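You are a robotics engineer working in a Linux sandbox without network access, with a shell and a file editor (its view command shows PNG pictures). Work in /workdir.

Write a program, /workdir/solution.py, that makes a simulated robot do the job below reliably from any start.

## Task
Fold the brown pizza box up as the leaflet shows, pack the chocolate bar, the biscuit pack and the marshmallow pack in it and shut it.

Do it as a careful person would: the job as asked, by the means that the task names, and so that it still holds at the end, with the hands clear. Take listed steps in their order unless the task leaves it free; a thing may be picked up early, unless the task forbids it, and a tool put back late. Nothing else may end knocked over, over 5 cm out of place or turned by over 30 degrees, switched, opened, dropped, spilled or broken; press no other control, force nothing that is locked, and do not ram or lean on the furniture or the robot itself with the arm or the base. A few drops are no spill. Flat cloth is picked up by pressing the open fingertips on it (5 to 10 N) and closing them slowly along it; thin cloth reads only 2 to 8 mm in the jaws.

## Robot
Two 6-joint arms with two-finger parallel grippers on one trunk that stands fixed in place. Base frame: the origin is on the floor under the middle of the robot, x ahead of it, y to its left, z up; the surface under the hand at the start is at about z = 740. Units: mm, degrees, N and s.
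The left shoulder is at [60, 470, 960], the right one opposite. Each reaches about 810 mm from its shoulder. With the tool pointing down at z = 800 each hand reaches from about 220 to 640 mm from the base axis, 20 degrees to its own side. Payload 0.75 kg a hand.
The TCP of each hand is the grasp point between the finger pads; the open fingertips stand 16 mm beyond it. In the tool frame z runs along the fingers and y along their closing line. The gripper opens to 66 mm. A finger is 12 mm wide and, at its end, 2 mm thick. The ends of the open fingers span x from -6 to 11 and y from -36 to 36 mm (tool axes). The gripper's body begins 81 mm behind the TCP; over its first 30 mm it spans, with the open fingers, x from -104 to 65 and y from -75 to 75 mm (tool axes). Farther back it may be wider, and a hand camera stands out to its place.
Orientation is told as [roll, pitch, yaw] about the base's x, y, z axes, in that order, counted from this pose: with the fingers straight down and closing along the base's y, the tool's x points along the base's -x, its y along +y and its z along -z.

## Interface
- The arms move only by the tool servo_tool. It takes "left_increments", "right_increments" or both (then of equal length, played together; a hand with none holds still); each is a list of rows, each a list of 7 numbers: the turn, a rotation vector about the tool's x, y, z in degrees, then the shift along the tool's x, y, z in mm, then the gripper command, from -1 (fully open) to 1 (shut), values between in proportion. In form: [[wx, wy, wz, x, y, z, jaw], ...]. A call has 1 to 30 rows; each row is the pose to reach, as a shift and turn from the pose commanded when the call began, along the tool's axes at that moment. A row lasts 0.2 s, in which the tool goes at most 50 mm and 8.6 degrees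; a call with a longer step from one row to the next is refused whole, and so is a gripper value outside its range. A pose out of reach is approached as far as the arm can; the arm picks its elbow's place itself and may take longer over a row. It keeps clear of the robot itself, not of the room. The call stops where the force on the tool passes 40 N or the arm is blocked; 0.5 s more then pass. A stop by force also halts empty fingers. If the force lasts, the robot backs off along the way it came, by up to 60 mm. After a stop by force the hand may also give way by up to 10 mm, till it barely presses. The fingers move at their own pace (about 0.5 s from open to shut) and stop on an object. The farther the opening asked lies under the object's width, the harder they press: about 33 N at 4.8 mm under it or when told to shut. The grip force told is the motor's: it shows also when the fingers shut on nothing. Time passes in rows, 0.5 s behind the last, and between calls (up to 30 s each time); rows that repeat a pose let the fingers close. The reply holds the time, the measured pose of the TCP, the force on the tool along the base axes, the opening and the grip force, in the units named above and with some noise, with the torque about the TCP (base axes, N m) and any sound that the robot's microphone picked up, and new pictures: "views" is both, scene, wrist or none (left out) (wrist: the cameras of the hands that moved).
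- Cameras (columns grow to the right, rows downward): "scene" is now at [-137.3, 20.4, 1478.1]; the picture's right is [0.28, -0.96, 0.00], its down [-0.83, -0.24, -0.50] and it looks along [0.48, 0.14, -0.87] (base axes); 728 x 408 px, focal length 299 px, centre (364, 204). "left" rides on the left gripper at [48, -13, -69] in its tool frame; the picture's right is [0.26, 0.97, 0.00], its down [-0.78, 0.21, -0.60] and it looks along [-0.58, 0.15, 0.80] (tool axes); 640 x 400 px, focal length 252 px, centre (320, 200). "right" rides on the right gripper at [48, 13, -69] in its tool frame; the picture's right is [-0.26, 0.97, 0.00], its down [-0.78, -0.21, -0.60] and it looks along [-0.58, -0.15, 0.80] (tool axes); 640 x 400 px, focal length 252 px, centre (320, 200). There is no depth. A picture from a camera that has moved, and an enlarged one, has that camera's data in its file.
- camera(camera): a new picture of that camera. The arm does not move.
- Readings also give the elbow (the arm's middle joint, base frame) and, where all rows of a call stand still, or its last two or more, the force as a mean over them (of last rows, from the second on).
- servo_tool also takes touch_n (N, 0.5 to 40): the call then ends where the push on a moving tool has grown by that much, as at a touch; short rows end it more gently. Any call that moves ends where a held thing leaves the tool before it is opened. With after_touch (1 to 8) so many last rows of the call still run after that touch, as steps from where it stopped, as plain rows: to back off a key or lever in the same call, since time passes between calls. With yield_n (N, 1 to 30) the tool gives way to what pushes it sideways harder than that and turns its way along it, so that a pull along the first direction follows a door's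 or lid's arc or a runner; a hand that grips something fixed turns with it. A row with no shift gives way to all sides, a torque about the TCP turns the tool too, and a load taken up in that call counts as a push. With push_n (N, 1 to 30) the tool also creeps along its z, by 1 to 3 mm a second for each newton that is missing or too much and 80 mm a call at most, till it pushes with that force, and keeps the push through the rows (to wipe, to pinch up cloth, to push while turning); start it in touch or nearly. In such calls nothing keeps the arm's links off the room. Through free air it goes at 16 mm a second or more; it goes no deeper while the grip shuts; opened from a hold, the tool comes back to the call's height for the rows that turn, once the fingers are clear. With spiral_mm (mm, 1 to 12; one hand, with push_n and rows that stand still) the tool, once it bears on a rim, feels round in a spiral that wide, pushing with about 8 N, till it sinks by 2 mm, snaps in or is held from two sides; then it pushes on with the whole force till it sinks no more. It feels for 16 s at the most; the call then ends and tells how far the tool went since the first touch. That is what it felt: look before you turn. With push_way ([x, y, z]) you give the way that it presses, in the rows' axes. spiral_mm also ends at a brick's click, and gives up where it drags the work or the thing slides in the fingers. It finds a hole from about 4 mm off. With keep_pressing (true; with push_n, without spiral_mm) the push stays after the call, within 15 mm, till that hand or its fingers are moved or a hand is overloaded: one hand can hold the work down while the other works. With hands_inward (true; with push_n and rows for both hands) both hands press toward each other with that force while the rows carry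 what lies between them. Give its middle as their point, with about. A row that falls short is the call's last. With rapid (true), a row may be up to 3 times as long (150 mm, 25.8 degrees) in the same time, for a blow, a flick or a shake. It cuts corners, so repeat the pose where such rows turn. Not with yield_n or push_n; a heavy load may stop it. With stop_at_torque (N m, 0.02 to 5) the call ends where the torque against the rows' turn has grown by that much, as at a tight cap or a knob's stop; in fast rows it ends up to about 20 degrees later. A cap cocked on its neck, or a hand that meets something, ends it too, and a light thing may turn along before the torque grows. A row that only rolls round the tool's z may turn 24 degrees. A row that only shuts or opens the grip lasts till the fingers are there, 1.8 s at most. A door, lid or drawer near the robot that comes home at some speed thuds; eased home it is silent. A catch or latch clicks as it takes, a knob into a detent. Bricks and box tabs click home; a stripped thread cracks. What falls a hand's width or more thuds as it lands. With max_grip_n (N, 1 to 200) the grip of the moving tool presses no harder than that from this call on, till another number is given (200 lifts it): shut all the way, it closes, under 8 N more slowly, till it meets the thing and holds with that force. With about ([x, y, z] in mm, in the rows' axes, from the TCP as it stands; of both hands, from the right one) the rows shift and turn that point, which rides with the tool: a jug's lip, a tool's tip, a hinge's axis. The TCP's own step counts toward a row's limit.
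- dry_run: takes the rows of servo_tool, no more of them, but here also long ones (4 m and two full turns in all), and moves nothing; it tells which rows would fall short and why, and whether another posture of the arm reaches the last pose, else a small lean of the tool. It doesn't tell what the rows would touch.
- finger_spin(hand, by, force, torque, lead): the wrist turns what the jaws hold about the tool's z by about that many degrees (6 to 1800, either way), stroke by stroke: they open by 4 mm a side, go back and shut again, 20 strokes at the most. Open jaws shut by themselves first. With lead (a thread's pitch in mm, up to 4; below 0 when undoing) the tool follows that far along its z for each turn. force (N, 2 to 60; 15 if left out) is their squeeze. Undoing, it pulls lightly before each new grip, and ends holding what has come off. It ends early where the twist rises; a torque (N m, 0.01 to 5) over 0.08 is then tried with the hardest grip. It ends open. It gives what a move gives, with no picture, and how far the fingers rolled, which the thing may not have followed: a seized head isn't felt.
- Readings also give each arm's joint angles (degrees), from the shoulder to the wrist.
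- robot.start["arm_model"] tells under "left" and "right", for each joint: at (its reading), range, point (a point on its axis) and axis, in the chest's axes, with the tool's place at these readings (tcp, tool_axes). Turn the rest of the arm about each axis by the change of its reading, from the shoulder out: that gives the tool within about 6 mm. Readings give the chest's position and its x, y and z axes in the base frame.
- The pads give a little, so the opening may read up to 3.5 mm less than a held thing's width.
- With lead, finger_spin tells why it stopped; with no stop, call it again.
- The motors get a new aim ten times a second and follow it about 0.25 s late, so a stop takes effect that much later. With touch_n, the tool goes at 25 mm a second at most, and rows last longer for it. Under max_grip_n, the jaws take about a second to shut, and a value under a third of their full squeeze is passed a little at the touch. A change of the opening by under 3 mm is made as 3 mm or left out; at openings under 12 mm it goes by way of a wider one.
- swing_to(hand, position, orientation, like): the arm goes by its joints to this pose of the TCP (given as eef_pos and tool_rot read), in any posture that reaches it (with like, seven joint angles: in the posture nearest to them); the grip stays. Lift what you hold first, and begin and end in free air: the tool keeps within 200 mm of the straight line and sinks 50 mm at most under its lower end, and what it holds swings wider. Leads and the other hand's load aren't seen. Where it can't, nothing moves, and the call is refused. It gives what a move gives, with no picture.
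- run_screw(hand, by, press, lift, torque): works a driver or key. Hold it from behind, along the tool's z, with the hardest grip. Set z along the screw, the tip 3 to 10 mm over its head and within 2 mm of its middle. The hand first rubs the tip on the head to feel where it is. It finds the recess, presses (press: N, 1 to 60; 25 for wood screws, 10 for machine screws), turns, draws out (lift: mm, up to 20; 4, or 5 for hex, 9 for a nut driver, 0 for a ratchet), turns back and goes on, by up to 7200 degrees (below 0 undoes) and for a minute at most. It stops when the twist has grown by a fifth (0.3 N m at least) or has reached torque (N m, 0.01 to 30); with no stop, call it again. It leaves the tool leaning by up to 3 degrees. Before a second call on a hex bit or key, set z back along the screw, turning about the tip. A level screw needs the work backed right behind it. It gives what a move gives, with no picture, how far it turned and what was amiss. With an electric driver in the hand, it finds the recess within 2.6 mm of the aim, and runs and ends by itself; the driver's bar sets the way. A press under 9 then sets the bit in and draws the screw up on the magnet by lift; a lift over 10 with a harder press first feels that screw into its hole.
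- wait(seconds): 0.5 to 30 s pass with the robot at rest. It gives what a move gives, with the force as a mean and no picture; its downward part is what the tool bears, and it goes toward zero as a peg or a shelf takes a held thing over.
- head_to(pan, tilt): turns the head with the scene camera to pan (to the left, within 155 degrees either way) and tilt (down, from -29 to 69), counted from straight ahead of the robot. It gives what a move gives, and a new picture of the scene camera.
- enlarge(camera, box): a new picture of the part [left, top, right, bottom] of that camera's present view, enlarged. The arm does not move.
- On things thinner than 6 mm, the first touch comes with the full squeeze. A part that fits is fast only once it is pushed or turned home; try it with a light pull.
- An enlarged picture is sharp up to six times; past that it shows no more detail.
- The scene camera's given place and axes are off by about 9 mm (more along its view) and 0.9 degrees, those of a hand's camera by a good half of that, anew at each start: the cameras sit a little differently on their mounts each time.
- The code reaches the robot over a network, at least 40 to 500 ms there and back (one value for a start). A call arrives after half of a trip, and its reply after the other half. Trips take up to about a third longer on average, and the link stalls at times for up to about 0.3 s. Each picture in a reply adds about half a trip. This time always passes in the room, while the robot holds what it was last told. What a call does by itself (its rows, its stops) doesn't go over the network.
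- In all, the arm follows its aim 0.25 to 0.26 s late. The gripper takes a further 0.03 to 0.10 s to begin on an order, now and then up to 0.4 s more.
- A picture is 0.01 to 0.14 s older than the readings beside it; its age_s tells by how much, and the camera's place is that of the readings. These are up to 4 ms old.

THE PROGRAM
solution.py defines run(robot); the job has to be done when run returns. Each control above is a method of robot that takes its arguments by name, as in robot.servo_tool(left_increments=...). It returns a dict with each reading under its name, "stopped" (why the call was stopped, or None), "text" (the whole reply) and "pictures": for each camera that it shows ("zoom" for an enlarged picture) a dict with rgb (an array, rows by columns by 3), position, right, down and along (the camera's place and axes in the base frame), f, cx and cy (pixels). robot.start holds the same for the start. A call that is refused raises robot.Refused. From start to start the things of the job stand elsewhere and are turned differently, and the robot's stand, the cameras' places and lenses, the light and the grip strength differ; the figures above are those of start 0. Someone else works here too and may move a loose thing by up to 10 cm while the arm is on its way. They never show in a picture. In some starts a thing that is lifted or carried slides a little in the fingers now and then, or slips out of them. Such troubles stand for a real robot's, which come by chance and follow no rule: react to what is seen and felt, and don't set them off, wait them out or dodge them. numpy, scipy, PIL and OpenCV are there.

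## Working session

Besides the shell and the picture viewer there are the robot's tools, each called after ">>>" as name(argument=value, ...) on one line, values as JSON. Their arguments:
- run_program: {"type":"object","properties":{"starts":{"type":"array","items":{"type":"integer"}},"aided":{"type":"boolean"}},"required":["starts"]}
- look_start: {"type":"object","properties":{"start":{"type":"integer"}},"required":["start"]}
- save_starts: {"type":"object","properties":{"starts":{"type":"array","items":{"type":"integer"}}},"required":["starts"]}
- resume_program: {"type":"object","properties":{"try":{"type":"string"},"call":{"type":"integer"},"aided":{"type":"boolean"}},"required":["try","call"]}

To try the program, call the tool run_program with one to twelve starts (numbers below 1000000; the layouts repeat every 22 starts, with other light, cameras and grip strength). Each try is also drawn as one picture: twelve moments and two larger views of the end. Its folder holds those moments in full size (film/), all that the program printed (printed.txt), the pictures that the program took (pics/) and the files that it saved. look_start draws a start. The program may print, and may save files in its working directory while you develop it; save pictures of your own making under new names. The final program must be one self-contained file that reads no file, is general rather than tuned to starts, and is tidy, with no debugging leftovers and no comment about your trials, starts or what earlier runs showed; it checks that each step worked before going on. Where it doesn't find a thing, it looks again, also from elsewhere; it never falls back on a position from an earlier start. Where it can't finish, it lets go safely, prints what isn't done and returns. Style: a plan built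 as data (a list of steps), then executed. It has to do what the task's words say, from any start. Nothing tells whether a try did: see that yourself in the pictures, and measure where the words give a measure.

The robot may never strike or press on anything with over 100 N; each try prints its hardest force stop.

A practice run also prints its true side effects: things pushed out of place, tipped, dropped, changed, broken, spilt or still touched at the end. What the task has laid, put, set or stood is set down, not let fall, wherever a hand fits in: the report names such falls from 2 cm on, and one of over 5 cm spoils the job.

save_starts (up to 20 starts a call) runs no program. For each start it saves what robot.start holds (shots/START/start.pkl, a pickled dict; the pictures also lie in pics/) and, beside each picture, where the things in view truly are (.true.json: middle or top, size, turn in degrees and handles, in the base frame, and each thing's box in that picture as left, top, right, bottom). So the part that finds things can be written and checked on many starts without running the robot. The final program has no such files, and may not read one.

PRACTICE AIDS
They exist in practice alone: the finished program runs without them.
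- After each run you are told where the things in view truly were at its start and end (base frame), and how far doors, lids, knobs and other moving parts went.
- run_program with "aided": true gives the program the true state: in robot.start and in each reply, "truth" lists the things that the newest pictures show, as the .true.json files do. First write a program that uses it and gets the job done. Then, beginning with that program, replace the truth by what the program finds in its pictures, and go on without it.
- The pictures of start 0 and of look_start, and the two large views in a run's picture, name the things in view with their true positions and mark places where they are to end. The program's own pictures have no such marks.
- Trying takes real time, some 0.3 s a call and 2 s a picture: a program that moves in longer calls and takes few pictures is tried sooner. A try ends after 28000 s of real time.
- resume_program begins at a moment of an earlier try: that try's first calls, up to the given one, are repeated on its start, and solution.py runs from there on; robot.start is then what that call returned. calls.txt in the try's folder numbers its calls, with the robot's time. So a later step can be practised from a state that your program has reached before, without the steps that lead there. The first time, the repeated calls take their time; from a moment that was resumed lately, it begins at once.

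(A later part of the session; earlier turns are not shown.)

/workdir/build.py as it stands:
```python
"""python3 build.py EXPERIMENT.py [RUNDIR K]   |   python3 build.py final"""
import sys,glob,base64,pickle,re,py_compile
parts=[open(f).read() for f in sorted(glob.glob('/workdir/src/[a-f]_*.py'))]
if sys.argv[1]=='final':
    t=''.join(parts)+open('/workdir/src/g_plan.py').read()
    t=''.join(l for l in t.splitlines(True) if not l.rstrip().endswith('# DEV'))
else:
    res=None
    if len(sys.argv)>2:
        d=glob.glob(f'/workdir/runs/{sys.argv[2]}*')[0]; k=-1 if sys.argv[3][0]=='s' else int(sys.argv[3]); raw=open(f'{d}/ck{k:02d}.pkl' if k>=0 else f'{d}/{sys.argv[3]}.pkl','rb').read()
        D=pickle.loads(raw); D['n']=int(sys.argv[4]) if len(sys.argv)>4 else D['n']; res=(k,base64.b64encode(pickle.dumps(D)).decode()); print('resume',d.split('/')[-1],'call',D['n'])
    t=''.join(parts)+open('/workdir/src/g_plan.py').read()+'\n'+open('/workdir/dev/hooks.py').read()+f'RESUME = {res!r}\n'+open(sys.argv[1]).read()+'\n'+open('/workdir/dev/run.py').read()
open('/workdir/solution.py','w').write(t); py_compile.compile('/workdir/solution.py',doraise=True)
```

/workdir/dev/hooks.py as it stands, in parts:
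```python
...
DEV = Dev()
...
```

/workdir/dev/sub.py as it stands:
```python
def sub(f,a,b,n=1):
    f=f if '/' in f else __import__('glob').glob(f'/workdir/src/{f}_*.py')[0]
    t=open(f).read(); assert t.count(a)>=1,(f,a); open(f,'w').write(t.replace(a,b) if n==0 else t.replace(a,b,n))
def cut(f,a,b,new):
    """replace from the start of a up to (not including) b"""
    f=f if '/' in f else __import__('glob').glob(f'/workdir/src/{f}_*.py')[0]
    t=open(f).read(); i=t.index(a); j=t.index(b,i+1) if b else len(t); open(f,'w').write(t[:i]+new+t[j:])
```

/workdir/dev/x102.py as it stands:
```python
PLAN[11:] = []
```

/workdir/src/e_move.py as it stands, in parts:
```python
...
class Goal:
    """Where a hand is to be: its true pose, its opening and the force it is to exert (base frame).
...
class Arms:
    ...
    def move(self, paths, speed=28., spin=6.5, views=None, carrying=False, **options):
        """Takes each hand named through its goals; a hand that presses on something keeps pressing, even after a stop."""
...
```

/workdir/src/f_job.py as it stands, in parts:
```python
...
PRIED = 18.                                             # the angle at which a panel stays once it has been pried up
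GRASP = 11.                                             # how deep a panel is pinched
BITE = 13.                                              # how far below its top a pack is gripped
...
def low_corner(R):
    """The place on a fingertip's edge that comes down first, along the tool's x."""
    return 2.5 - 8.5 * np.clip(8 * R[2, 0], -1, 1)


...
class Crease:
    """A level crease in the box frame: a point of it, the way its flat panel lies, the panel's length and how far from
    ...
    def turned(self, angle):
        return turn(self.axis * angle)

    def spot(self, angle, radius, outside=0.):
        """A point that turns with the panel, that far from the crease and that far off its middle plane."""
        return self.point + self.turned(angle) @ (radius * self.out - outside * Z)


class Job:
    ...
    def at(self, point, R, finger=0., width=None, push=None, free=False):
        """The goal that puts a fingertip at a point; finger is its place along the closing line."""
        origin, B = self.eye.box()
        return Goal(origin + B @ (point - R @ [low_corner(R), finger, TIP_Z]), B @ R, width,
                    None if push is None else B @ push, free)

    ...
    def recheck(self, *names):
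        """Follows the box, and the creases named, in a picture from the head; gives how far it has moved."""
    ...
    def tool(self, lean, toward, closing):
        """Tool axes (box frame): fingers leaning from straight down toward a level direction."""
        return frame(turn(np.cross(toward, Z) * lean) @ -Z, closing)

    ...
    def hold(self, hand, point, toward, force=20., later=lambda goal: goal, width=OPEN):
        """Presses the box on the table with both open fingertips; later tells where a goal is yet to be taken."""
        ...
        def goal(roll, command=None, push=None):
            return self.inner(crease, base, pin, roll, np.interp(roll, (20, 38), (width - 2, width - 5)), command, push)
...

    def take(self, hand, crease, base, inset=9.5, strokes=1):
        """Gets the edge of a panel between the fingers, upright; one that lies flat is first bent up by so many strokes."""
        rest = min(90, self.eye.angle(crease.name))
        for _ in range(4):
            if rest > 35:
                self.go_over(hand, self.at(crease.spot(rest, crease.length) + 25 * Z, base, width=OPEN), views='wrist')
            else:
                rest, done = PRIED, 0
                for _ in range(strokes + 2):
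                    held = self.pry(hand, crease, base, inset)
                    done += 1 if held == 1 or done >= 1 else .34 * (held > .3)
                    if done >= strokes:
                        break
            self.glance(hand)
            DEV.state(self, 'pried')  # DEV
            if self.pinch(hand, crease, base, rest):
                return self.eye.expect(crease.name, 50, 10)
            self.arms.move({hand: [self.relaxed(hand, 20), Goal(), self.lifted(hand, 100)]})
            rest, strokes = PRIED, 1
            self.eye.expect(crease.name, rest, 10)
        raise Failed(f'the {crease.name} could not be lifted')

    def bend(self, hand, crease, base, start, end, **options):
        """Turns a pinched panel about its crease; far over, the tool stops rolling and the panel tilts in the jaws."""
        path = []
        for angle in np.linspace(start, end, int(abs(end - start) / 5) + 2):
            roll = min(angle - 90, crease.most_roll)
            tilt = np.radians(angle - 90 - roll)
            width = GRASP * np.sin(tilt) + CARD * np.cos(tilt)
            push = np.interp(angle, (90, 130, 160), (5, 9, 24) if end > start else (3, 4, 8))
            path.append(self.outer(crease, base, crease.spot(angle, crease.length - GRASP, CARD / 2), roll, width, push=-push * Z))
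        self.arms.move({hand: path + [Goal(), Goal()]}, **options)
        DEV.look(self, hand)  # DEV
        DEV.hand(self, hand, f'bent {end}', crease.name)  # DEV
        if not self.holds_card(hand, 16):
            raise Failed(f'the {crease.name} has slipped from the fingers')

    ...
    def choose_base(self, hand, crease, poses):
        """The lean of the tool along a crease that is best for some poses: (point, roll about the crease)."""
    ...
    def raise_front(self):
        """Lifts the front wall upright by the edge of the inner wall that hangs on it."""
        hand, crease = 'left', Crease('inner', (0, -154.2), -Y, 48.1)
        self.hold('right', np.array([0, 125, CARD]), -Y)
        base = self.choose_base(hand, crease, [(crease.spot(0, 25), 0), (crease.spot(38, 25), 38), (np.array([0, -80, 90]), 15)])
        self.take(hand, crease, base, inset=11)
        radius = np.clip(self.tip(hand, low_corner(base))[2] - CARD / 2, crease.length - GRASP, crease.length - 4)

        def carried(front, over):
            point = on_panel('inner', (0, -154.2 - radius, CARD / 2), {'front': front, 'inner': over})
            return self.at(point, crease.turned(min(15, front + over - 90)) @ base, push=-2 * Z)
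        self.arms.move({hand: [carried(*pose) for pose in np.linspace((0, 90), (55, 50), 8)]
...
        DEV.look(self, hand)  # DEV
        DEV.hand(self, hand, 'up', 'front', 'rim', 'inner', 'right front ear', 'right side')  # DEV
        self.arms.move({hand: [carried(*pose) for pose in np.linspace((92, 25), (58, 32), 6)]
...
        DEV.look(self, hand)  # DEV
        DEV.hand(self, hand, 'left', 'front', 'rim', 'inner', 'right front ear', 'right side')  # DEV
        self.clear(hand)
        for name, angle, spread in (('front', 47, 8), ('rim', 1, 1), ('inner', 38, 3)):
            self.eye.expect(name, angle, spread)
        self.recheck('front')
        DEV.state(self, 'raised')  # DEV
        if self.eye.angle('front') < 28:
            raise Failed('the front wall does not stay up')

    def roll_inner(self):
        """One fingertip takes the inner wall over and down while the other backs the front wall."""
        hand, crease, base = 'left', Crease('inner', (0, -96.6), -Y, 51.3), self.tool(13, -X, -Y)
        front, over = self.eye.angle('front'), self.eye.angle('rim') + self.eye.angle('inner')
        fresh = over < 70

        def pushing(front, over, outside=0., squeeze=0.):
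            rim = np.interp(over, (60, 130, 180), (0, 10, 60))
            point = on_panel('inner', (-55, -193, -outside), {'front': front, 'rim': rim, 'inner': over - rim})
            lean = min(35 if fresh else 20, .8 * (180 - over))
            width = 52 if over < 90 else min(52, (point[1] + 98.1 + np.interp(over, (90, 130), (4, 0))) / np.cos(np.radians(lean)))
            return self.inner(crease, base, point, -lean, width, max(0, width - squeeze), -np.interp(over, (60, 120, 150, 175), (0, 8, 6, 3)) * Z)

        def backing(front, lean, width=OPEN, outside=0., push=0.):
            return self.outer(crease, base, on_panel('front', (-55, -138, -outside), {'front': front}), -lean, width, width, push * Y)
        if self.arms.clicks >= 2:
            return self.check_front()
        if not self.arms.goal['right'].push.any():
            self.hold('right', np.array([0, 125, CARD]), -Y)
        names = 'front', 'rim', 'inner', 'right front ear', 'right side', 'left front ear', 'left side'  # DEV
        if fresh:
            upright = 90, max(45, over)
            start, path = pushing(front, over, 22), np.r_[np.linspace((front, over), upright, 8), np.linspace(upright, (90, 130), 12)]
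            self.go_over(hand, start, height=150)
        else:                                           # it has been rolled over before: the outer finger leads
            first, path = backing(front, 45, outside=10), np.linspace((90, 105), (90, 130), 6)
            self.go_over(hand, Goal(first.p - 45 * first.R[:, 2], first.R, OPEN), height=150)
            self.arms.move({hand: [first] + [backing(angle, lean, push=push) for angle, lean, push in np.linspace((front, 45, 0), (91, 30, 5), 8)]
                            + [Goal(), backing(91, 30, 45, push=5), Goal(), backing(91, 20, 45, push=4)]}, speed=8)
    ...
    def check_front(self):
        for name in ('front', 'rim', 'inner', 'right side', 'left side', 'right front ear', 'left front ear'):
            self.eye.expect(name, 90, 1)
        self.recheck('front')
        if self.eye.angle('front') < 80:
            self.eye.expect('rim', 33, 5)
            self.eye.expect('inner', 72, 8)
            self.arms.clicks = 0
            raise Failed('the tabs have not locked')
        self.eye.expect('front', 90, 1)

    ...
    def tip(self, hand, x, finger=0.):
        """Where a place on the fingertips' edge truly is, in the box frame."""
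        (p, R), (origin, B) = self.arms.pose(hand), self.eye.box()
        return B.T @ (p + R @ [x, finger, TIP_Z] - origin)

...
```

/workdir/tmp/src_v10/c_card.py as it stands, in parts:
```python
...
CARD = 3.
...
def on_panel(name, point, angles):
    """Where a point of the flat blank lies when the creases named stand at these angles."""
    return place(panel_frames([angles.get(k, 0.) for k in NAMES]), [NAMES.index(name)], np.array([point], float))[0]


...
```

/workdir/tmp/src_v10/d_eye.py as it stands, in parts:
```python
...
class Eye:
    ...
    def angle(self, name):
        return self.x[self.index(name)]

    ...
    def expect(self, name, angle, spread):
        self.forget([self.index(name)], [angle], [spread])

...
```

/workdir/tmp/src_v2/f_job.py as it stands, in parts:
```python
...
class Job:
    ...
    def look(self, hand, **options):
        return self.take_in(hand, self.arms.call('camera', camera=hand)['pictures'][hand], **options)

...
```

```bash
cd /workdir && cat > tmp/e.py <<'EOF'
exec(open('dev/sub.py').read())
sub('f', """    def take(self, hand, crease, base, inset=9.5, strokes=1):
        \"\"\"Gets the edge of a panel between the fingers, upright; one that lies flat is first bent up by so many strokes.\"\"\"
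        rest = min(90, self.eye.angle(crease.name))
""", """    def take(self, hand, crease, base, inset=9.5, strokes=1, slope=0.):
        \"\"\"Gets the edge of a panel between the fingers, upright; one that lies flat is first bent up by so many strokes.
        The slope is that of the panel it hangs on.\"\"\"
        rest = min(90, slope + self.eye.angle(crease.name))
""")
cut('f', """        hand, crease = 'left', Crease('inner', (0, -154.2), -Y, 48.1)""", """        DEV.look(self, hand)  # DEV
        DEV.hand(self, hand, 'up', 'front'""", """        hand, crease = 'left', Crease('inner', (0, -154.2), -Y, 48.1)
        front, rim = self.eye.angle('front'), self.eye.angle('rim')
        crease.point = on_panel('inner', crease.point, {'front': front, 'rim': rim})
        self.hold('right', np.array([0, 125, CARD]), -Y)
        base = self.choose_base(hand, crease, [(crease.spot(0, 25), 0), (crease.spot(38, 25), 38), (np.array([0, -80, 90]), 15)])
        self.take(hand, crease, base, inset=11, slope=front + rim)
        radius = np.clip(self.tip(hand, low_corner(base))[2] - crease.point[2], crease.length - GRASP, crease.length - 4)

        def carried(front, over):
            point = on_panel('inner', (0, -154.2 - radius, CARD / 2), {'front': front, 'inner': over})
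            return self.at(point, crease.turned(min(15, front + over - 90)) @ base, push=-2 * Z)
        self.arms.move({hand: [carried(*pose) for pose in np.linspace((front, 90 - front), (55, 50), 8)]
                        + [carried(*pose) for pose in np.linspace((55, 50), (92, 25), 8)] + [Goal()] * 14})
""")
sub('f', """        if self.eye.angle('front') < 28:
""", """        if self.eye.angle('front') < RAISED:
""")
sub('f', """GRASP = 11. """, """RAISED = 35.                                            # the least angle of the front wall from which it can be rolled over
GRASP = 11. """)
sub('f', """        hand, crease, base = 'left', Crease('inner', (0, -96.6), -Y, 51.3), self.tool(13, -X, -Y)
""", """        if self.arms.clicks >= 2:
            return self.check_front()
        if self.eye.angle('front') < RAISED:
            self.raise_front()
        hand, crease, base = 'left', Crease('inner', (0, -96.6), -Y, 51.3), self.tool(13, -X, -Y)
""")
sub('f', """        if self.arms.clicks >= 2:
            return self.check_front()
        if not self.arms.goal['right'].push.any():""", """        if not self.arms.goal['right'].push.any():""")
sub('f', """            self.eye.expect('rim', 33, 5)
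            self.eye.expect('inner', 72, 8)
""", """            self.eye.expect('rim', 20, 5)
            self.eye.expect('inner', 85, 8)
            self.recheck('front', 'inner')
""")
EOF
python3 tmp/e.py && sed -n '/def raise_front/,/def raise_back/p' src/f_job.py | grep -v "# DEV" | head -75 && python3 build.py dev/x102.py 102_start308 9
```

```text
    def raise_front(self):
        """Lifts the front wall upright by the edge of the inner wall that hangs on it."""
        hand, crease = 'left', Crease('inner', (0, -154.2), -Y, 48.1)
        front, rim = self.eye.angle('front'), self.eye.angle('rim')
        crease.point = on_panel('inner', crease.point, {'front': front, 'rim': rim})
        self.hold('right', np.array([0, 125, CARD]), -Y)
        base = self.choose_base(hand, crease, [(crease.spot(0, 25), 0), (crease.spot(38, 25), 38), (np.array([0, -80, 90]), 15)])
        self.take(hand, crease, base, inset=11, slope=front + rim)
        radius = np.clip(self.tip(hand, low_corner(base))[2] - crease.point[2], crease.length - GRASP, crease.length - 4)

        def carried(front, over):
            point = on_panel('inner', (0, -154.2 - radius, CARD / 2), {'front': front, 'inner': over})
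            return self.at(point, crease.turned(min(15, front + over - 90)) @ base, push=-2 * Z)
        self.arms.move({hand: [carried(*pose) for pose in np.linspace((front, 90 - front), (55, 50), 8)]
                        + [carried(*pose) for pose in np.linspace((55, 50), (92, 25), 8)] + [Goal()] * 14})
        self.arms.move({hand: [carried(*pose) for pose in np.linspace((92, 25), (58, 32), 6)]
                        + [Goal(push=REST), Goal(width=30), Goal(width=48), Goal(), self.lifted(hand, 150)]})
        self.clear(hand)
        for name, angle, spread in (('front', 47, 8), ('rim', 1, 1), ('inner', 38, 3)):
            self.eye.expect(name, angle, spread)
        self.recheck('front')
        if self.eye.angle('front') < RAISED:
            raise Failed('the front wall does not stay up')

    def roll_inner(self):
        """One fingertip takes the inner wall over and down while the other backs the front wall."""
        if self.arms.clicks >= 2:
            return self.check_front()
        if self.eye.angle('front') < RAISED:
            self.raise_front()
        hand, crease, base = 'left', Crease('inner', (0, -96.6), -Y, 51.3), self.tool(13, -X, -Y)
        front, over = self.eye.angle('front'), self.eye.angle('rim') + self.eye.angle('inner')
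        fresh = over < 70

        def pushing(front, over, outside=0., squeeze=0.):
            rim = np.interp(over, (60, 130, 180), (0, 10, 60))
            point = on_panel('inner', (-55, -193, -outside), {'front': front, 'rim': rim, 'inner': over - rim})
            lean = min(35 if fresh else 20, .8 * (180 - over))
            width = 52 if over < 90 else min(52, (point[1] + 98.1 + np.interp(over, (90, 130), (4, 0))) / np.cos(np.radians(lean)))
            return self.inner(crease, base, point, -lean, width, max(0, width - squeeze), -np.interp(over, (60, 120, 150, 175), (0, 8, 6, 3)) * Z)

        def backing(front, lean, width=OPEN, outside=0., push=0.):
            return self.outer(crease, base, on_panel('front', (-55, -138, -outside), {'front': front}), -lean, width, width, push * Y)
        if not self.arms.goal['right'].push.any():
            self.hold('right', np.array([0, 125, CARD]), -Y)
        if fresh:
            upright = 90, max(45, over)
            start, path = pushing(front, over, 22), np.r_[np.linspace((front, over), upright, 8), np.linspace(upright, (90, 130), 12)]
            self.go_over(hand, start, height=150)
        else:                                           # it has been rolled over before: the outer finger leads
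            first, path = backing(front, 45, outside=10), np.linspace((90, 105), (90, 130), 6)
            self.go_over(hand, Goal(first.p - 45 * first.R[:, 2], first.R, OPEN), height=150)
            self.arms.move({hand: [first] + [backing(angle, lean, push=push) for angle, lean, push in np.linspace((front, 45, 0), (91, 30, 5), 8)]
                            + [Goal(), backing(91, 30, 45, push=5), Goal(), backing(91, 20, 45, push=4)]}, speed=8)
        moved = self.arms.attempt({hand: [pushing(*pose) for pose in path] + [Goal()]}, speed=8)
        down = [pushing(90, over, 0, np.interp(over, (130, 165, 180), (0, 4, 10))) for over in np.linspace(130, 180, 14)]
        moved = moved and self.arms.attempt({hand: down + [Goal()] * 3}, speed=6)
        if moved and 4 < self.arms.width(hand) < 20:
            self.lock_tabs()
        self.arms.move({hand: [self.relaxed(hand, 0), Goal(width=OPEN), Goal(), Goal(), self.lifted(hand, 110)]})
        self.clear(*HANDS)
        self.check_front()

    def lock_tabs(self):
        """Presses on the rim and eases the squeeze on the walls, till the tabs are heard to click."""
        arms, R = self.arms, self.tool(38, -X, X)
        beside = self.at(np.array([86., 0, 98]), R, width=0)
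        self.go_over('right', beside, height=100)
        top, seated = np.array([65, self.tip('left', 2.5)[1] - 1, 56]), False
        for force in (25, 28, 30, 32, 32, 34):
            if not seated:
                arms.move({'right': [self.at(top - 20 * R[:, 2], R), Goal()]}, speed=16)
                arms.trim('right')
                self.bear_down('right', self.at(top, R), 20)
            self.press('right', force)
resume 102_start308 call 360
```

>>> resume_program(try="102_start308", call=360, aided=true)

```text
start 308: the program ran to its end; ended at 1030 s after 51 calls; force stops 0; side effects: none; picture: runs/106_start308/film.png
truly, at the start (base frame, mm): brown pizza box middle [374.0, -32.0, 741.0], turned 157.0 degrees; chocolate bar middle [315.0, 269.0, 748.0], turned -56.0 degrees; brown pizza box inside top [373.0, -34.0, 743.0], turned 157.0 degrees; biscuit pack middle [423.0, 298.0, 751.0], turned -69.0 degrees; marshmallow pack middle [528.0, 350.0, 751.0], turned 77.0 degrees; brown pizza box right side middle [266.0, 14.0, 741.0], turned to -0.0 degrees (shut 90.0, open 0.0); brown pizza box right back ear middle [219.0, -99.0, 741.0], turned to 0.0 degrees (shut 90.0, open 0.0); brown pizza box back wall middle [326.0, -145.0, 741.0], turned to -0.0 degrees (shut 90.0, open 0.0); brown pizza box right front ear middle [314.0, 126.0, 741.0], turned to -0.0 degrees (shut 90.0, open 0.0); brown pizza box front wall middle [422.0, 81.0, 741.0], turned to -0.0 degrees (shut 90.0, open 0.0); brown pizza box right lid wing middle [181.0, -214.0, 741.0], turned to 0.0 degrees (shut 90.0, open 0.0); brown pizza box left side middle [482.0, -78.0, 741.0], turned to 0.0 degrees (shut 90.0, open 0.0); brown pizza box lid middle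 [281.0, -252.0, 741.0], turned to -0.0 degrees (shut 90.0, open 0.0); brown pizza box left back ear middle [434.0, -190.0, 741.0], turned to 0.0 degrees (shut 90.0, open 0.0); brown pizza box inner wall middle [444.0, 133.0, 741.0], turned to 0.0 degrees (shut 90.0, open 0.0); brown pizza box wall top middle [433.0, 107.0, 741.0], turned to 0.0 degrees (shut 90.0, open 0.0)
truly, at the end (base frame, mm): brown pizza box middle [437.0, -68.0, 742.0], turned 174.0 degrees; chocolate bar middle [315.0, 269.0, 748.0], turned -56.0 degrees; brown pizza box inside top [437.0, -69.0, 743.0], turned 174.0 degrees; biscuit pack middle [423.0, 298.0, 751.0], turned -69.0 degrees; marshmallow pack middle [528.0, 350.0, 751.0], turned 77.0 degrees; brown pizza box right lid wing middle [307.0, -298.0, 742.0], turned to 0.5 degrees (shut 90.0, open 0.0); brown pizza box lid flap middle [403.0, -418.0, 742.0], turned to 0.2 degrees (shut 90.0, open 0.0); brown pizza box lid middle [414.0, -306.0, 741.0], turned to 0.0 degrees (shut 90.0, open 0.0); brown pizza box right back ear middle [366.0, -157.0, 766.0], turned to 83.8 degrees (shut 90.0, open 0.0); brown pizza box left lid wing middle [520.0, -320.0, 742.0], turned to 0.1 degrees (shut 90.0, open 0.0); brown pizza box back wall middle [425.0, -189.0, 742.0], turned to -0.0 degrees (shut 90.0, open 0.0); brown pizza box left back ear middle [490.0, -168.0, 766.0], turned to 87.6 degrees (shut 90.0, open 0.0); brown pizza box wall top middle [447.0, 26.0, 793.0], turned to 88.0 degrees (shut 90.0, open 0.0); brown pizza box front wall middle [447.0, 29.0, 767.0], turned to 89.5 degrees (shut 90.0, open 0.0); brown pizza box right side middle [347.0, -59.0, 767.0], turned to 91.0 degrees (shut 90.0, open 0.0); brown pizza box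 inner wall middle [446.0, 22.0, 768.0], turned to 91.2 degrees (shut 90.0, open 0.0)
truly, parts that move: brown pizza box right side turns from 90 (shut) to 0 (open) degrees: -0 at the start, -0 to 91 on the way, 91 at the end; brown pizza box right back ear turns from 90 (shut) to 0 (open) degrees: 0 at the start, 0 to 90.6 on the way, 83.8 at the end; brown pizza box back wall turns from 90 (shut) to 0 (open) degrees: -0 at the start, -0.2 to 1.4 on the way, -0 at the end; brown pizza box right front ear turns from 90 (shut) to 0 (open) degrees: -0 at the start, -0 to 90.1 on the way, 89.6 at the end; brown pizza box front wall turns from 90 (shut) to 0 (open) degrees: -0 at the start, -0 to 90.7 on the way, 89.5 at the end; brown pizza box right lid wing turns from 90 (shut) to 0 (open) degrees: 0 at the start, 0 to 0.5 on the way, 0.5 at the end; brown pizza box left side turns from 90 (shut) to 0 (open) degrees: 0 at the start, 0 to 91.3 on the way, 91.3 at the end; brown pizza box lid turns from 90 (shut) to 0 (open) degrees: -0 at the start, -0 to -0 on the way, 0 at the end
roll the inner wall over and lock its tabs: the tabs have not locked
```

```bash
cd /workdir; ./L 106 330 600 170
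```

```text
361 == 10 roll the inner wall over and lock its tabs t 873.5
365 hold [0. -6.2 -7.9] r [36 127 0] [-30 127 0] F [1 0 17] w 65.5 g 0.1
368 over l [-80 -74 74] [-80 -105 50] F [6 -11 30] w 39.3 g 0.1 front 46.8 rim 12.2 inner 110.5 rfe 87.4 rs 88.8 lfe 87.4 ls 90.5
370 shut l [-82 -100 48] [-82 -100 48] F [0 -3 17] w 0.0 g 23.3 front 39.5 rim 11.4 inner 113.4 rfe 87.3 rs 88.8 lfe 87.3 ls 90.8
375 TROUBLE perform roll_inner check_front Failed: the tabs have not locked
375 exc l [179 -400 241] [161 -463 241] F [-4 1 0] w 66.0 g 0.0
375 exc r [102 377 292] [125 315 292] F [-4 0 1] w 65.7 g 0.0
375 box [436.3 -64.1 175.7] 0.93 [439.0, -64.0, 742.0] 176.0 0 front 19~2/24 rim 18~4/1 inner 54~4/65 rfe 90~1/85 rbe 84~2/84 lfe 90~1/87 lbe 88~1/88
382 hold [0. -6.2 -7.9] r [34 127 0] [-31 127 0] F [-5 -6 18] w 65.5 g 0.0
385 pried box [435.8 -64.7 175.7] 0.93 [439.0, -64.0, 742.0] 176.0 0 front 22~1/24 rim 17~4/1 inner 52~4/65 rfe 90~1/85 rbe 84~2/84 lfe 90~1/87 lbe 88~1/88
386 pinched l [2 -151 60] [2 -149 60] F [-1 1 1] w 1.9 g 33.1 inner 65.9
388 up l [1 -82 93] [1 -80 93] F [6 -8 3] w 2.2 g 33.6 front 90.5 rim -2.1 inner 22.3 rfe 90.1 rs 89.4
390 left l [3 -98 131] [2 -51 131] F [4 -6 0] w 47.9 g 0.0 front 49.3 rim -1.1 inner 42.9 rfe 86.6 rs 89.4
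392 raised box [436.8 -65.8 175.3] 0.96 [440.0, -66.0, 742.0] 175.0 0 front 50~1/49 rim 1~1/-1 inner 39~2/43 rfe 90~1/87 rbe 84~2/84 lbe 88~1/88
394 over l [-55 -64 41] [-55 -98 17] F [4 -3 9] w 42.0 g 8.6 front 79.2 rim 8.4 inner 115.7 rfe 89.0 rs 89.4 lfe 89.1 ls 90.4
396 shut l [-55 -85 21] [-55 -96 20] F [6 -5 1] w 10.7 g 18.8 front 90.7 rim 50.4 inner 125.8 rfe 90.0 rs 89.4 lfe 90.0 ls 91.2
402 miss [65. -91.9 56. ] [-0.4 0. 2.2]
403 eased l [-56 -88 20] [-56 -95 20] F [1 -1 1] w 7.9 g 33.3 front 90.5 rim 59.6 inner 119.9
404 TEXT ['heard: click, click']
404 eased l [-55 -85 32] [-55 -95 32] F [22 -20 0] w 9.2 g 6.1 front 89.7 rim 82.4 inner 98.1
405 eased l [-57 -83 29] [-57 -95 29] F [10 -6 3] w 12.2 g 0.0 front 90.5 rim 85.5 inner 94.7
405 top r [66 -89 56] [66 -89 56] F [0 -4 25] w 0.0 g 25.7 front 90.5 rim 85.5 inner 94.7
407 home r [66 -89 55] [66 -89 55] F [-2 -4 31] w 0.0 g 25.4 front 90.5 rim 89.3 inner 91.2
411 ck10 box [434.4 -67.8 174.5] 0.88 [437.0, -68.0, 742.0] 174.0 0 rbe 84~2/84 lbe 88~1/88
411 END t 1029.2
```

```bash
cd /workdir && rm -rf tmp/src_v10 && cp -r src tmp/src_v10 && python3 build.py dev/all.py && K=1 timeout 500 python3 dev/fake2.py 1 2>&1 | tail -3
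```

```text
start 1 calls 512 pics 167 s 782 1r:far596 1
```

>>> run_program(starts=[330,331,334,336,338,339,341,343,344,346,348,350], aided=true)

```text
start 330: the program ran to its end; ended at 1317 s after 600 calls; force stops 0; side effects: none; picture: runs/107_start330/film.png
truly, at the start (base frame, mm): brown pizza box middle [374.0, -32.0, 741.0], turned 157.0 degrees; chocolate bar middle [315.0, 269.0, 748.0], turned -56.0 degrees; brown pizza box inside top [373.0, -34.0, 743.0], turned 157.0 degrees; biscuit pack middle [423.0, 298.0, 751.0], turned -69.0 degrees; marshmallow pack middle [528.0, 350.0, 751.0], turned 77.0 degrees; brown pizza box back wall middle [326.0, -145.0, 741.0], turned to -0.0 degrees (shut 90.0, open 0.0); brown pizza box right side middle [266.0, 14.0, 741.0], turned to -0.0 degrees (shut 90.0, open 0.0); brown pizza box left side middle [482.0, -78.0, 741.0], turned to 0.0 degrees (shut 90.0, open 0.0); brown pizza box right back ear middle [219.0, -99.0, 741.0], turned to 0.0 degrees (shut 90.0, open 0.0); brown pizza box front wall middle [422.0, 81.0, 741.0], turned to -0.0 degrees (shut 90.0, open 0.0); brown pizza box left back ear middle [434.0, -190.0, 741.0], turned to 0.0 degrees (shut 90.0, open 0.0); brown pizza box wall top middle [433.0, 107.0, 741.0], turned to 0.0 degrees (shut 90.0, open 0.0); brown pizza box right front ear middle [314.0, 126.0, 741.0], turned to -0.0 degrees (shut 90.0, open 0.0); brown pizza box left front ear middle [529.0, 35.0, 741.0], turned to -0.0 degrees (shut 90.0, open 0.0); brown pizza box inner wall middle [444.0, 133.0, 741.0], turned to 0.0 degrees (shut 90.0, open 0.0); brown pizza box lid middle [281.0, -252.0, 741.0], turned to -0.0 degrees (shut 90.0, open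 0.0)
truly, at the end (base frame, mm): brown pizza box middle [433.0, -36.0, 741.0], turned 179.0 degrees; brown pizza box right back ear middle [367.0, -127.0, 767.0], turned to 89.5 degrees (shut 90.0, open 0.0); brown pizza box wall top middle [435.0, 58.0, 793.0], turned to 87.6 degrees (shut 90.0, open 0.0); brown pizza box back wall middle [431.0, -133.0, 767.0], turned to 87.5 degrees (shut 90.0, open 0.0); brown pizza box front wall middle [435.0, 61.0, 767.0], turned to 89.4 degrees (shut 90.0, open 0.0); brown pizza box inner wall middle [435.0, 54.0, 768.0], turned to 91.6 degrees (shut 90.0, open 0.0); brown pizza box lid flap middle [435.0, 50.0, 773.0], turned to 87.6 degrees (shut 90.0, open 0.0)
truly, parts that move: brown pizza box back wall turns from 90 (shut) to 0 (open) degrees: -0 at the start, -2.3 to 90.5 on the way, 87.5 at the end; brown pizza box right side turns from 90 (shut) to 0 (open) degrees: -0 at the start, -0 to 158.1 on the way, 89 at the end; brown pizza box left side turns from 90 (shut) to 0 (open) degrees: 0 at the start, 0 to 159.9 on the way, 89.3 at the end; brown pizza box right back ear turns from 90 (shut) to 0 (open) degrees: 0 at the start, -64.4 to 149.6 on the way, 89.5 at the end; brown pizza box front wall turns from 90 (shut) to 0 (open) degrees: -0 at the start, -0.1 to 90.6 on the way, 89.4 at the end; brown pizza box left back ear turns from 90 (shut) to 0 (open) degrees: 0 at the start, -69.1 to 151.9 on the way, 89.4 at the end; brown pizza box wall top turns from 90 (shut) to 0 (open) degrees: 0 at the start, -0.5 to 89.1 on the way, 87.6 at the end; brown pizza box right front ear turns from 90 (shut) to 0 (open) degrees: -0 at the start, -64.1 to 148.7 on the way, 89.6 at the end

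start 331: the program ran to its end; ended at 1269 s after 586 calls; force stops 0; side effects: none; picture: runs/107_start331/film.png
truly, at the start (base frame, mm): brown pizza box middle [362.0, -20.0, 741.0], turned -177.0 degrees; chocolate bar middle [323.0, 336.0, 748.0], turned 59.0 degrees; brown pizza box inside top [362.0, -21.0, 743.0], turned -177.0 degrees; biscuit pack middle [520.0, 216.0, 751.0], turned 3.0 degrees; marshmallow pack middle [592.0, 326.0, 751.0], turned 46.0 degrees; brown pizza box right side middle [245.0, -25.0, 741.0], turned to 0.0 degrees (shut 90.0, open 0.0); brown pizza box right front ear middle [240.0, 97.0, 741.0], turned to -0.0 degrees (shut 90.0, open 0.0); brown pizza box front wall middle [357.0, 102.0, 741.0], turned to -0.0 degrees (shut 90.0, open 0.0); brown pizza box wall top middle [355.0, 131.0, 741.0], turned to 0.0 degrees (shut 90.0, open 0.0); brown pizza box right back ear middle [251.0, -147.0, 741.0], turned to 0.0 degrees (shut 90.0, open 0.0); brown pizza box back wall middle [368.0, -142.0, 741.0], turned to -0.0 degrees (shut 90.0, open 0.0); brown pizza box inner wall middle [354.0, 160.0, 741.0], turned to 0.0 degrees (shut 90.0, open 0.0); brown pizza box left side middle [479.0, -15.0, 741.0], turned to 0.0 degrees (shut 90.0, open 0.0); brown pizza box left front ear middle [473.0, 108.0, 741.0], turned to -0.0 degrees (shut 90.0, open 0.0); brown pizza box left back ear middle [484.0, -136.0, 741.0], turned to 0.0 degrees (shut 90.0, open 0.0); brown pizza box right lid wing middle [266.0, -267.0, 741.0], turned to 0.0 degrees (shut 90.0, open 0.0)
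truly, at the end (base frame, mm): brown pizza box middle [434.0, -47.0, 741.0], turned 177.0 degrees; brown pizza box wall top middle [439.0, 47.0, 793.0], turned to 88.7 degrees (shut 90.0, open 0.0); brown pizza box back wall middle [429.0, -144.0, 767.0], turned to 87.5 degrees (shut 90.0, open 0.0); brown pizza box front wall middle [440.0, 50.0, 767.0], turned to 89.4 degrees (shut 90.0, open 0.0); brown pizza box inner wall middle [439.0, 43.0, 768.0], turned to 90.5 degrees (shut 90.0, open 0.0); brown pizza box lid flap middle [439.0, 38.0, 773.0], turned to 87.6 degrees (shut 90.0, open 0.0)
truly, parts that move: brown pizza box right side turns from 90 (shut) to 0 (open) degrees: 0 at the start, 0 to 159.7 on the way, 89.1 at the end; brown pizza box right front ear turns from 90 (shut) to 0 (open) degrees: -0 at the start, -69.5 to 148.3 on the way, 89.6 at the end; brown pizza box front wall turns from 90 (shut) to 0 (open) degrees: -0 at the start, -0.1 to 90.6 on the way, 89.4 at the end; brown pizza box wall top turns from 90 (shut) to 0 (open) degrees: 0 at the start, -1.1 to 90.3 on the way, 88.7 at the end; brown pizza box right back ear turns from 90 (shut) to 0 (open) degrees: 0 at the start, -69.9 to 149.6 on the way, 89.4 at the end; brown pizza box back wall turns from 90 (shut) to 0 (open) degrees: -0 at the start, -2.3 to 90.5 on the way, 87.5 at the end; brown pizza box inner wall turns from 90 (shut) to 0 (open) degrees: 0 at the start, -0.1 to 121.6 on the way, 90.5 at the end; brown pizza box left side turns from 90 (shut) to 0 (open) degrees: 0 at the start, 0 to 161.3 on the way, 89.9 at the end

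start 334: the program ran to its end; ended at 1268 s after 568 calls; force stops 0; side effects: none; picture: runs/107_start334/film.png
truly, at the start (base frame, mm): brown pizza box middle [418.0, -15.0, 741.0], turned -178.0 degrees; chocolate bar middle [315.0, 324.0, 748.0], turned -45.0 degrees; brown pizza box inside top [418.0, -17.0, 743.0], turned -178.0 degrees; biscuit pack middle [441.0, 355.0, 751.0], turned 83.0 degrees; marshmallow pack middle [556.0, 320.0, 751.0], turned 75.0 degrees; brown pizza box right side middle [301.0, -20.0, 741.0], turned to 0.0 degrees (shut 90.0, open 0.0); brown pizza box right back ear middle [306.0, -142.0, 741.0], turned to 0.0 degrees (shut 90.0, open 0.0); brown pizza box right front ear middle [295.0, 102.0, 741.0], turned to -0.0 degrees (shut 90.0, open 0.0); brown pizza box inner wall middle [410.0, 164.0, 741.0], turned to 0.0 degrees (shut 90.0, open 0.0); brown pizza box back wall middle [423.0, -137.0, 741.0], turned to -0.0 degrees (shut 90.0, open 0.0); brown pizza box wall top middle [411.0, 136.0, 741.0], turned to -0.0 degrees (shut 90.0, open 0.0); brown pizza box front wall middle [412.0, 107.0, 741.0], turned to -0.0 degrees (shut 90.0, open 0.0); brown pizza box right lid wing middle [321.0, -262.0, 741.0], turned to 0.0 degrees (shut 90.0, open 0.0); brown pizza box left front ear middle [529.0, 112.0, 741.0], turned to -0.0 degrees (shut 90.0, open 0.0); brown pizza box left side middle [535.0, -10.0, 741.0], turned to 0.0 degrees (shut 90.0, open 0.0); brown pizza box lid middle [428.0, -254.0, 741.0], turned to -0.0 degrees (shut 90.0, open 0.0)
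truly, at the end (base frame, mm): brown pizza box middle [429.0, -34.0, 741.0], turned 179.0 degrees; brown pizza box wall top middle [430.0, 60.0, 793.0], turned to 88.6 degrees (shut 90.0, open 0.0); brown pizza box back wall middle [427.0, -131.0, 767.0], turned to 87.6 degrees (shut 90.0, open 0.0); brown pizza box front wall middle [430.0, 63.0, 767.0], turned to 89.4 degrees (shut 90.0, open 0.0); brown pizza box inner wall middle [430.0, 56.0, 768.0], turned to 90.6 degrees (shut 90.0, open 0.0); brown pizza box lid flap middle [430.0, 52.0, 770.0], turned to 87.0 degrees (shut 90.0, open 0.0)
truly, parts that move: brown pizza box right side turns from 90 (shut) to 0 (open) degrees: 0 at the start, 0 to 160.3 on the way, 89.1 at the end; brown pizza box right back ear turns from 90 (shut) to 0 (open) degrees: 0 at the start, -71.6 to 151 on the way, 89.5 at the end; brown pizza box right front ear turns from 90 (shut) to 0 (open) degrees: -0 at the start, -71.3 to 149.4 on the way, 89.6 at the end; brown pizza box inner wall turns from 90 (shut) to 0 (open) degrees: 0 at the start, 0 to 123.5 on the way, 90.6 at the end; brown pizza box back wall turns from 90 (shut) to 0 (open) degrees: -0 at the start, -2.5 to 90.5 on the way, 87.6 at the end; brown pizza box wall top turns from 90 (shut) to 0 (open) degrees: -0 at the start, -1.3 to 90.1 on the way, 88.6 at the end; brown pizza box front wall turns from 90 (shut) to 0 (open) degrees: -0 at the start, -0.1 to 90.6 on the way, 89.4 at the end; brown pizza box right lid wing turns from 90 (shut) to 0 (open) degrees: 0 at the start, 0 to 162.3 on the way, 96 at the end

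start 336: the program ran to its end; ended at 1381 s after 607 calls; force stops 0; side effects: none; picture: runs/107_start336/film.png
truly, at the start (base frame, mm): brown pizza box middle [389.0, -4.0, 741.0], turned 165.0 degrees; chocolate bar middle [344.0, 294.0, 748.0], turned 112.0 degrees; brown pizza box inside top [388.0, -5.0, 743.0], turned 165.0 degrees; biscuit pack middle [452.0, 337.0, 751.0], turned -85.0 degrees; marshmallow pack middle [551.0, 293.0, 751.0], turned 95.0 degrees; brown pizza box inner wall middle [436.0, 170.0, 741.0], turned to 0.0 degrees (shut 90.0, open 0.0); brown pizza box right front ear middle [308.0, 145.0, 741.0], turned to -0.0 degrees (shut 90.0, open 0.0); brown pizza box wall top middle [428.0, 142.0, 741.0], turned to -0.0 degrees (shut 90.0, open 0.0); brown pizza box front wall middle [421.0, 114.0, 741.0], turned to -0.0 degrees (shut 90.0, open 0.0); brown pizza box right side middle [276.0, 27.0, 741.0], turned to -0.0 degrees (shut 90.0, open 0.0); brown pizza box right back ear middle [244.0, -91.0, 741.0], turned to 0.0 degrees (shut 90.0, open 0.0); brown pizza box back wall middle [357.0, -122.0, 741.0], turned to -0.0 degrees (shut 90.0, open 0.0); brown pizza box left front ear middle [534.0, 84.0, 741.0], turned to -0.0 degrees (shut 90.0, open 0.0); brown pizza box right lid wing middle [222.0, -210.0, 741.0], turned to 0.0 degrees (shut 90.0, open 0.0); brown pizza box lid middle [326.0, -235.0, 741.0], turned to -0.0 degrees (shut 90.0, open 0.0); brown pizza box left side middle [502.0, -34.0, 741.0], turned to 0.0 degrees (shut 90.0, open 0.0)
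truly, at the end (base frame, mm): brown pizza box middle [433.0, -36.0, 741.0], turned 178.0 degrees; brown pizza box wall top middle [436.0, 57.0, 793.0], turned to 87.6 degrees (shut 90.0, open 0.0); brown pizza box back wall middle [430.0, -134.0, 767.0], turned to 87.6 degrees (shut 90.0, open 0.0); brown pizza box front wall middle [436.0, 61.0, 767.0], turned to 89.4 degrees (shut 90.0, open 0.0); brown pizza box inner wall middle [436.0, 53.0, 768.0], turned to 91.6 degrees (shut 90.0, open 0.0); brown pizza box lid flap middle [435.0, 49.0, 770.0], turned to 87.0 degrees (shut 90.0, open 0.0)
truly, parts that move: brown pizza box inner wall turns from 90 (shut) to 0 (open) degrees: 0 at the start, 0 to 121.8 on the way, 91.6 at the end; brown pizza box right front ear turns from 90 (shut) to 0 (open) degrees: -0 at the start, -73.8 to 150.4 on the way, 89.6 at the end; brown pizza box wall top turns from 90 (shut) to 0 (open) degrees: -0 at the start, -1.4 to 89.2 on the way, 87.6 at the end; brown pizza box front wall turns from 90 (shut) to 0 (open) degrees: -0 at the start, -0.1 to 90.6 on the way, 89.4 at the end; brown pizza box right side turns from 90 (shut) to 0 (open) degrees: -0 at the start, -0 to 161.1 on the way, 89 at the end; brown pizza box right back ear turns from 90 (shut) to 0 (open) degrees: 0 at the start, -74.2 to 151.1 on the way, 89.5 at the end; brown pizza box back wall turns from 90 (shut) to 0 (open) degrees: -0 at the start, -2.3 to 90.5 on the way, 87.6 at the end; brown pizza box left front ear turns from 90 (shut) to 0 (open) degrees: -0 at the start, -77.8 to 153.7 on the way, 89.6 at the end

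start 338: the program ran to its end; ended at 1658 s after 788 calls; force stops 2, the hardest at 46 N; side effects: none; picture: runs/107_start338/film.png
truly, at the start (base frame, mm): brown pizza box middle [353.0, -161.0, 741.0], turned 155.0 degrees; chocolate bar middle [606.0, 248.0, 748.0], turned -171.0 degrees; brown pizza box inside top [352.0, -163.0, 743.0], turned 155.0 degrees; biscuit pack middle [466.0, 71.0, 751.0], turned -35.0 degrees; marshmallow pack middle [650.0, 111.0, 751.0], turned -110.0 degrees; brown pizza box inner wall middle [428.0, 2.0, 741.0], turned to -0.0 degrees (shut 90.0, open 0.0); brown pizza box wall top middle [416.0, -24.0, 741.0], turned to -0.0 degrees (shut 90.0, open 0.0); brown pizza box right front ear middle [298.0, -1.0, 741.0], turned to -0.0 degrees (shut 90.0, open 0.0); brown pizza box front wall middle [404.0, -50.0, 741.0], turned to -0.0 degrees (shut 90.0, open 0.0); brown pizza box right side middle [247.0, -112.0, 741.0], turned to 0.0 degrees (shut 90.0, open 0.0); brown pizza box back wall middle [302.0, -272.0, 741.0], turned to -0.0 degrees (shut 90.0, open 0.0); brown pizza box left side middle [460.0, -210.0, 741.0], turned to 0.0 degrees (shut 90.0, open 0.0); brown pizza box left front ear middle [511.0, -99.0, 741.0], turned to -0.0 degrees (shut 90.0, open 0.0); brown pizza box left back ear middle [408.0, -321.0, 741.0], turned to 0.0 degrees (shut 90.0, open 0.0); brown pizza box lid middle [253.0, -379.0, 741.0], turned to 0.0 degrees (shut 90.0, open 0.0); brown pizza box left lid wing middle [349.0, -427.0, 741.0], turned to 0.0 degrees (shut 90.0, open 0.0)
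truly, at the end (base frame, mm): brown pizza box middle [438.0, -19.0, 741.0], turned 175.0 degrees; chocolate bar middle [481.0, -29.0, 751.0], turned 85.0 degrees; brown pizza box inside top [438.0, -21.0, 743.0], turned 175.0 degrees; biscuit pack middle [435.0, -20.0, 754.0], turned -95.0 degrees; marshmallow pack middle [705.0, 56.0, 751.0], turned -112.0 degrees; brown pizza box lid flap middle [408.0, -340.0, 844.0], turned to 50.3 degrees (shut 90.0, open 0.0); brown pizza box right lid wing middle [332.0, -236.0, 812.0], turned to 93.3 degrees (shut 90.0, open 0.0); brown pizza box lid middle [417.0, -248.0, 792.0], turned to -1.5 degrees (shut 90.0, open 0.0); brown pizza box left lid wing middle [502.0, -252.0, 812.0], turned to 95.5 degrees (shut 90.0, open 0.0); box leaflet middle [628.0, -396.0, 873.0], turned -133.0 degrees; brown pizza box wall top middle [446.0, 74.0, 793.0], turned to 89.0 degrees (shut 90.0, open 0.0); brown pizza box right back ear middle [366.0, -109.0, 767.0], turned to 82.8 degrees (shut 90.0, open 0.0); brown pizza box back wall middle [427.0, -139.0, 751.0], turned to 21.8 degrees (shut 90.0, open 0.0); brown pizza box front wall middle [447.0, 78.0, 767.0], turned to 89.4 degrees (shut 90.0, open 0.0); brown pizza box inner wall middle [446.0, 70.0, 768.0], turned to 90.2 degrees (shut 90.0, open 0.0); brown pizza box left back ear middle [492.0, -120.0, 767.0], turned to 84.3 degrees (shut 90.0, open 0.0)
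truly, parts that move: brown pizza box inner wall turns from 90 (shut) to 0 (open) degrees: -0 at the start, -0 to 124.8 on the way, 90.2 at the end; brown pizza box wall top turns from 90 (shut) to 0 (open) degrees: -0 at the start, -1.2 to 89.4 on the way, 89 at the end; brown pizza box right front ear turns from 90 (shut) to 0 (open) degrees: -0 at the start, -72.6 to 149.2 on the way, 89.6 at the end; brown pizza box front wall turns from 90 (shut) to 0 (open) degrees: -0 at the start, -0.1 to 90.6 on the way, 89.4 at the end; brown pizza box right side turns from 90 (shut) to 0 (open) degrees: 0 at the start, 0 to 160.7 on the way, 89.1 at the end; brown pizza box back wall turns from 90 (shut) to 0 (open) degrees: -0 at the start, -2.4 to 90.5 on the way, 21.8 at the end; brown pizza box left side turns from 90 (shut) to 0 (open) degrees: 0 at the start, 0 to 161.1 on the way, 89.4 at the end; brown pizza box left front ear turns from 90 (shut) to 0 (open) degrees: -0 at the start, -78.9 to 154.5 on the way, 89.6 at the end
roll the inner wall over and lock its tabs: a move ended early: stopped in row 3 (right hand): the force on the tool passed its limit at 40 N (the readings are from after the stop); the commanded pose is now the measured one
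fold the right wing: a move ended early: stopped in row 10 (left hand): the force on the tool passed its limit at 46 N (the readings are from after the stop); the commanded pose is now the measured one
pack the marshmallow pack: the marshmallow pack lies out of reach
pack the marshmallow pack: the marshmallow pack lies out of reach
pack the marshmallow pack: the marshmallow pack lies out of reach

start 339: the program ran to its end; ended at 1167 s after 548 calls; force stops 0; side effects: none; picture: runs/107_start339/film.png
truly, at the start (base frame, mm): brown pizza box middle [386.0, -4.0, 741.0], turned 172.0 degrees; chocolate bar middle [321.0, 344.0, 748.0], turned -156.0 degrees; brown pizza box inside top [386.0, -6.0, 743.0], turned 172.0 degrees; biscuit pack middle [450.0, 285.0, 751.0], turned -88.0 degrees; marshmallow pack middle [565.0, 338.0, 751.0], turned 79.0 degrees; brown pizza box right side middle [270.0, 11.0, 741.0], turned to -0.0 degrees (shut 90.0, open 0.0); brown pizza box right back ear middle [254.0, -109.0, 741.0], turned to 0.0 degrees (shut 90.0, open 0.0); brown pizza box right front ear middle [287.0, 133.0, 741.0], turned to -0.0 degrees (shut 90.0, open 0.0); brown pizza box back wall middle [370.0, -126.0, 741.0], turned to -0.0 degrees (shut 90.0, open 0.0); brown pizza box front wall middle [403.0, 117.0, 741.0], turned to -0.0 degrees (shut 90.0, open 0.0); brown pizza box wall top middle [407.0, 145.0, 741.0], turned to -0.0 degrees (shut 90.0, open 0.0); brown pizza box inner wall middle [411.0, 174.0, 741.0], turned to 0.0 degrees (shut 90.0, open 0.0); brown pizza box left side middle [503.0, -20.0, 741.0], turned to 0.0 degrees (shut 90.0, open 0.0); brown pizza box right lid wing middle [247.0, -230.0,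 741.0], turned to 0.0 degrees (shut 90.0, open 0.0); brown pizza box left back ear middle [486.0, -141.0, 741.0], turned to 0.0 degrees (shut 90.0, open 0.0); brown pizza box left front ear middle [519.0, 101.0, 741.0], turned to -0.0 degrees (shut 90.0, open 0.0)
truly, at the end (base frame, mm): brown pizza box middle [425.0, -40.0, 741.0], turned -180.0 degrees; brown pizza box wall top middle [425.0, 54.0, 793.0], turned to 88.4 degrees (shut 90.0, open 0.0); brown pizza box back wall middle [426.0, -138.0, 767.0], turned to 87.5 degrees (shut 90.0, open 0.0); brown pizza box front wall middle [425.0, 57.0, 767.0], turned to 89.4 degrees (shut 90.0, open 0.0); brown pizza box inner wall middle [425.0, 50.0, 768.0], turned to 90.8 degrees (shut 90.0, open 0.0); brown pizza box lid flap middle [425.0, 45.0, 772.0], turned to 87.3 degrees (shut 90.0, open 0.0)
truly, parts that move: brown pizza box right side turns from 90 (shut) to 0 (open) degrees: -0 at the start, -0 to 160.9 on the way, 89.1 at the end; brown pizza box right back ear turns from 90 (shut) to 0 (open) degrees: 0 at the start, -73.4 to 151.7 on the way, 89.5 at the end; brown pizza box right front ear turns from 90 (shut) to 0 (open) degrees: -0 at the start, -73 to 149.3 on the way, 89.6 at the end; brown pizza box back wall turns from 90 (shut) to 0 (open) degrees: -0 at the start, -2.3 to 90.5 on the way, 87.5 at the end; brown pizza box front wall turns from 90 (shut) to 0 (open) degrees: -0 at the start, -0.1 to 90.6 on the way, 89.4 at the end; brown pizza box wall top turns from 90 (shut) to 0 (open) degrees: -0 at the start, -0.5 to 89.9 on the way, 88.4 at the end; brown pizza box inner wall turns from 90 (shut) to 0 (open) degrees: 0 at the start, 0 to 122.6 on the way, 90.8 at the end; brown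 pizza box left side turns from 90 (shut) to 0 (open) degrees: 0 at the start, 0 to 159.9 on the way, 90 at the end

start 341: the program ran to its end; ended at 1226 s after 586 calls; force stops 0; side effects: none; picture: runs/107_start341/film.png
truly, at the start (base frame, mm): brown pizza box middle [438.0, -28.0, 741.0], turned 166.0 degrees; chocolate bar middle [262.0, 233.0, 748.0], turned -74.0 degrees; brown pizza box inside top [438.0, -30.0, 743.0], turned 166.0 degrees; biscuit pack middle [394.0, 261.0, 751.0], turned -110.0 degrees; marshmallow pack middle [570.0, 267.0, 751.0], turned 161.0 degrees; brown pizza box right side middle [325.0, 1.0, 741.0], turned to 0.0 degrees (shut 90.0, open 0.0); brown pizza box right back ear middle [295.0, -117.0, 741.0], turned to 0.0 degrees (shut 90.0, open 0.0); brown pizza box right front ear middle [356.0, 120.0, 741.0], turned to -0.0 degrees (shut 90.0, open 0.0); brown pizza box inner wall middle [483.0, 146.0, 741.0], turned to 0.0 degrees (shut 90.0, open 0.0); brown pizza box wall top middle [476.0, 118.0, 741.0], turned to 0.0 degrees (shut 90.0, open 0.0); brown pizza box back wall middle [408.0, -147.0, 741.0], turned to -0.0 degrees (shut 90.0, open 0.0); brown pizza box front wall middle [469.0, 90.0, 741.0], turned to -0.0 degrees (shut 90.0, open 0.0); brown pizza box right lid wing middle [274.0, -236.0, 741.0], turned to 0.0 degrees (shut 90.0, open 0.0); brown pizza box lid middle [379.0, -260.0, 741.0], turned to -0.0 degrees (shut 90.0, open 0.0); brown pizza box left side middle [552.0, -57.0, 741.0], turned to 0.0 degrees (shut 90.0, open 0.0); brown pizza box left back ear middle [521.0, -175.0, 741.0], turned to 0.0 degrees (shut 90.0, open 0.0)
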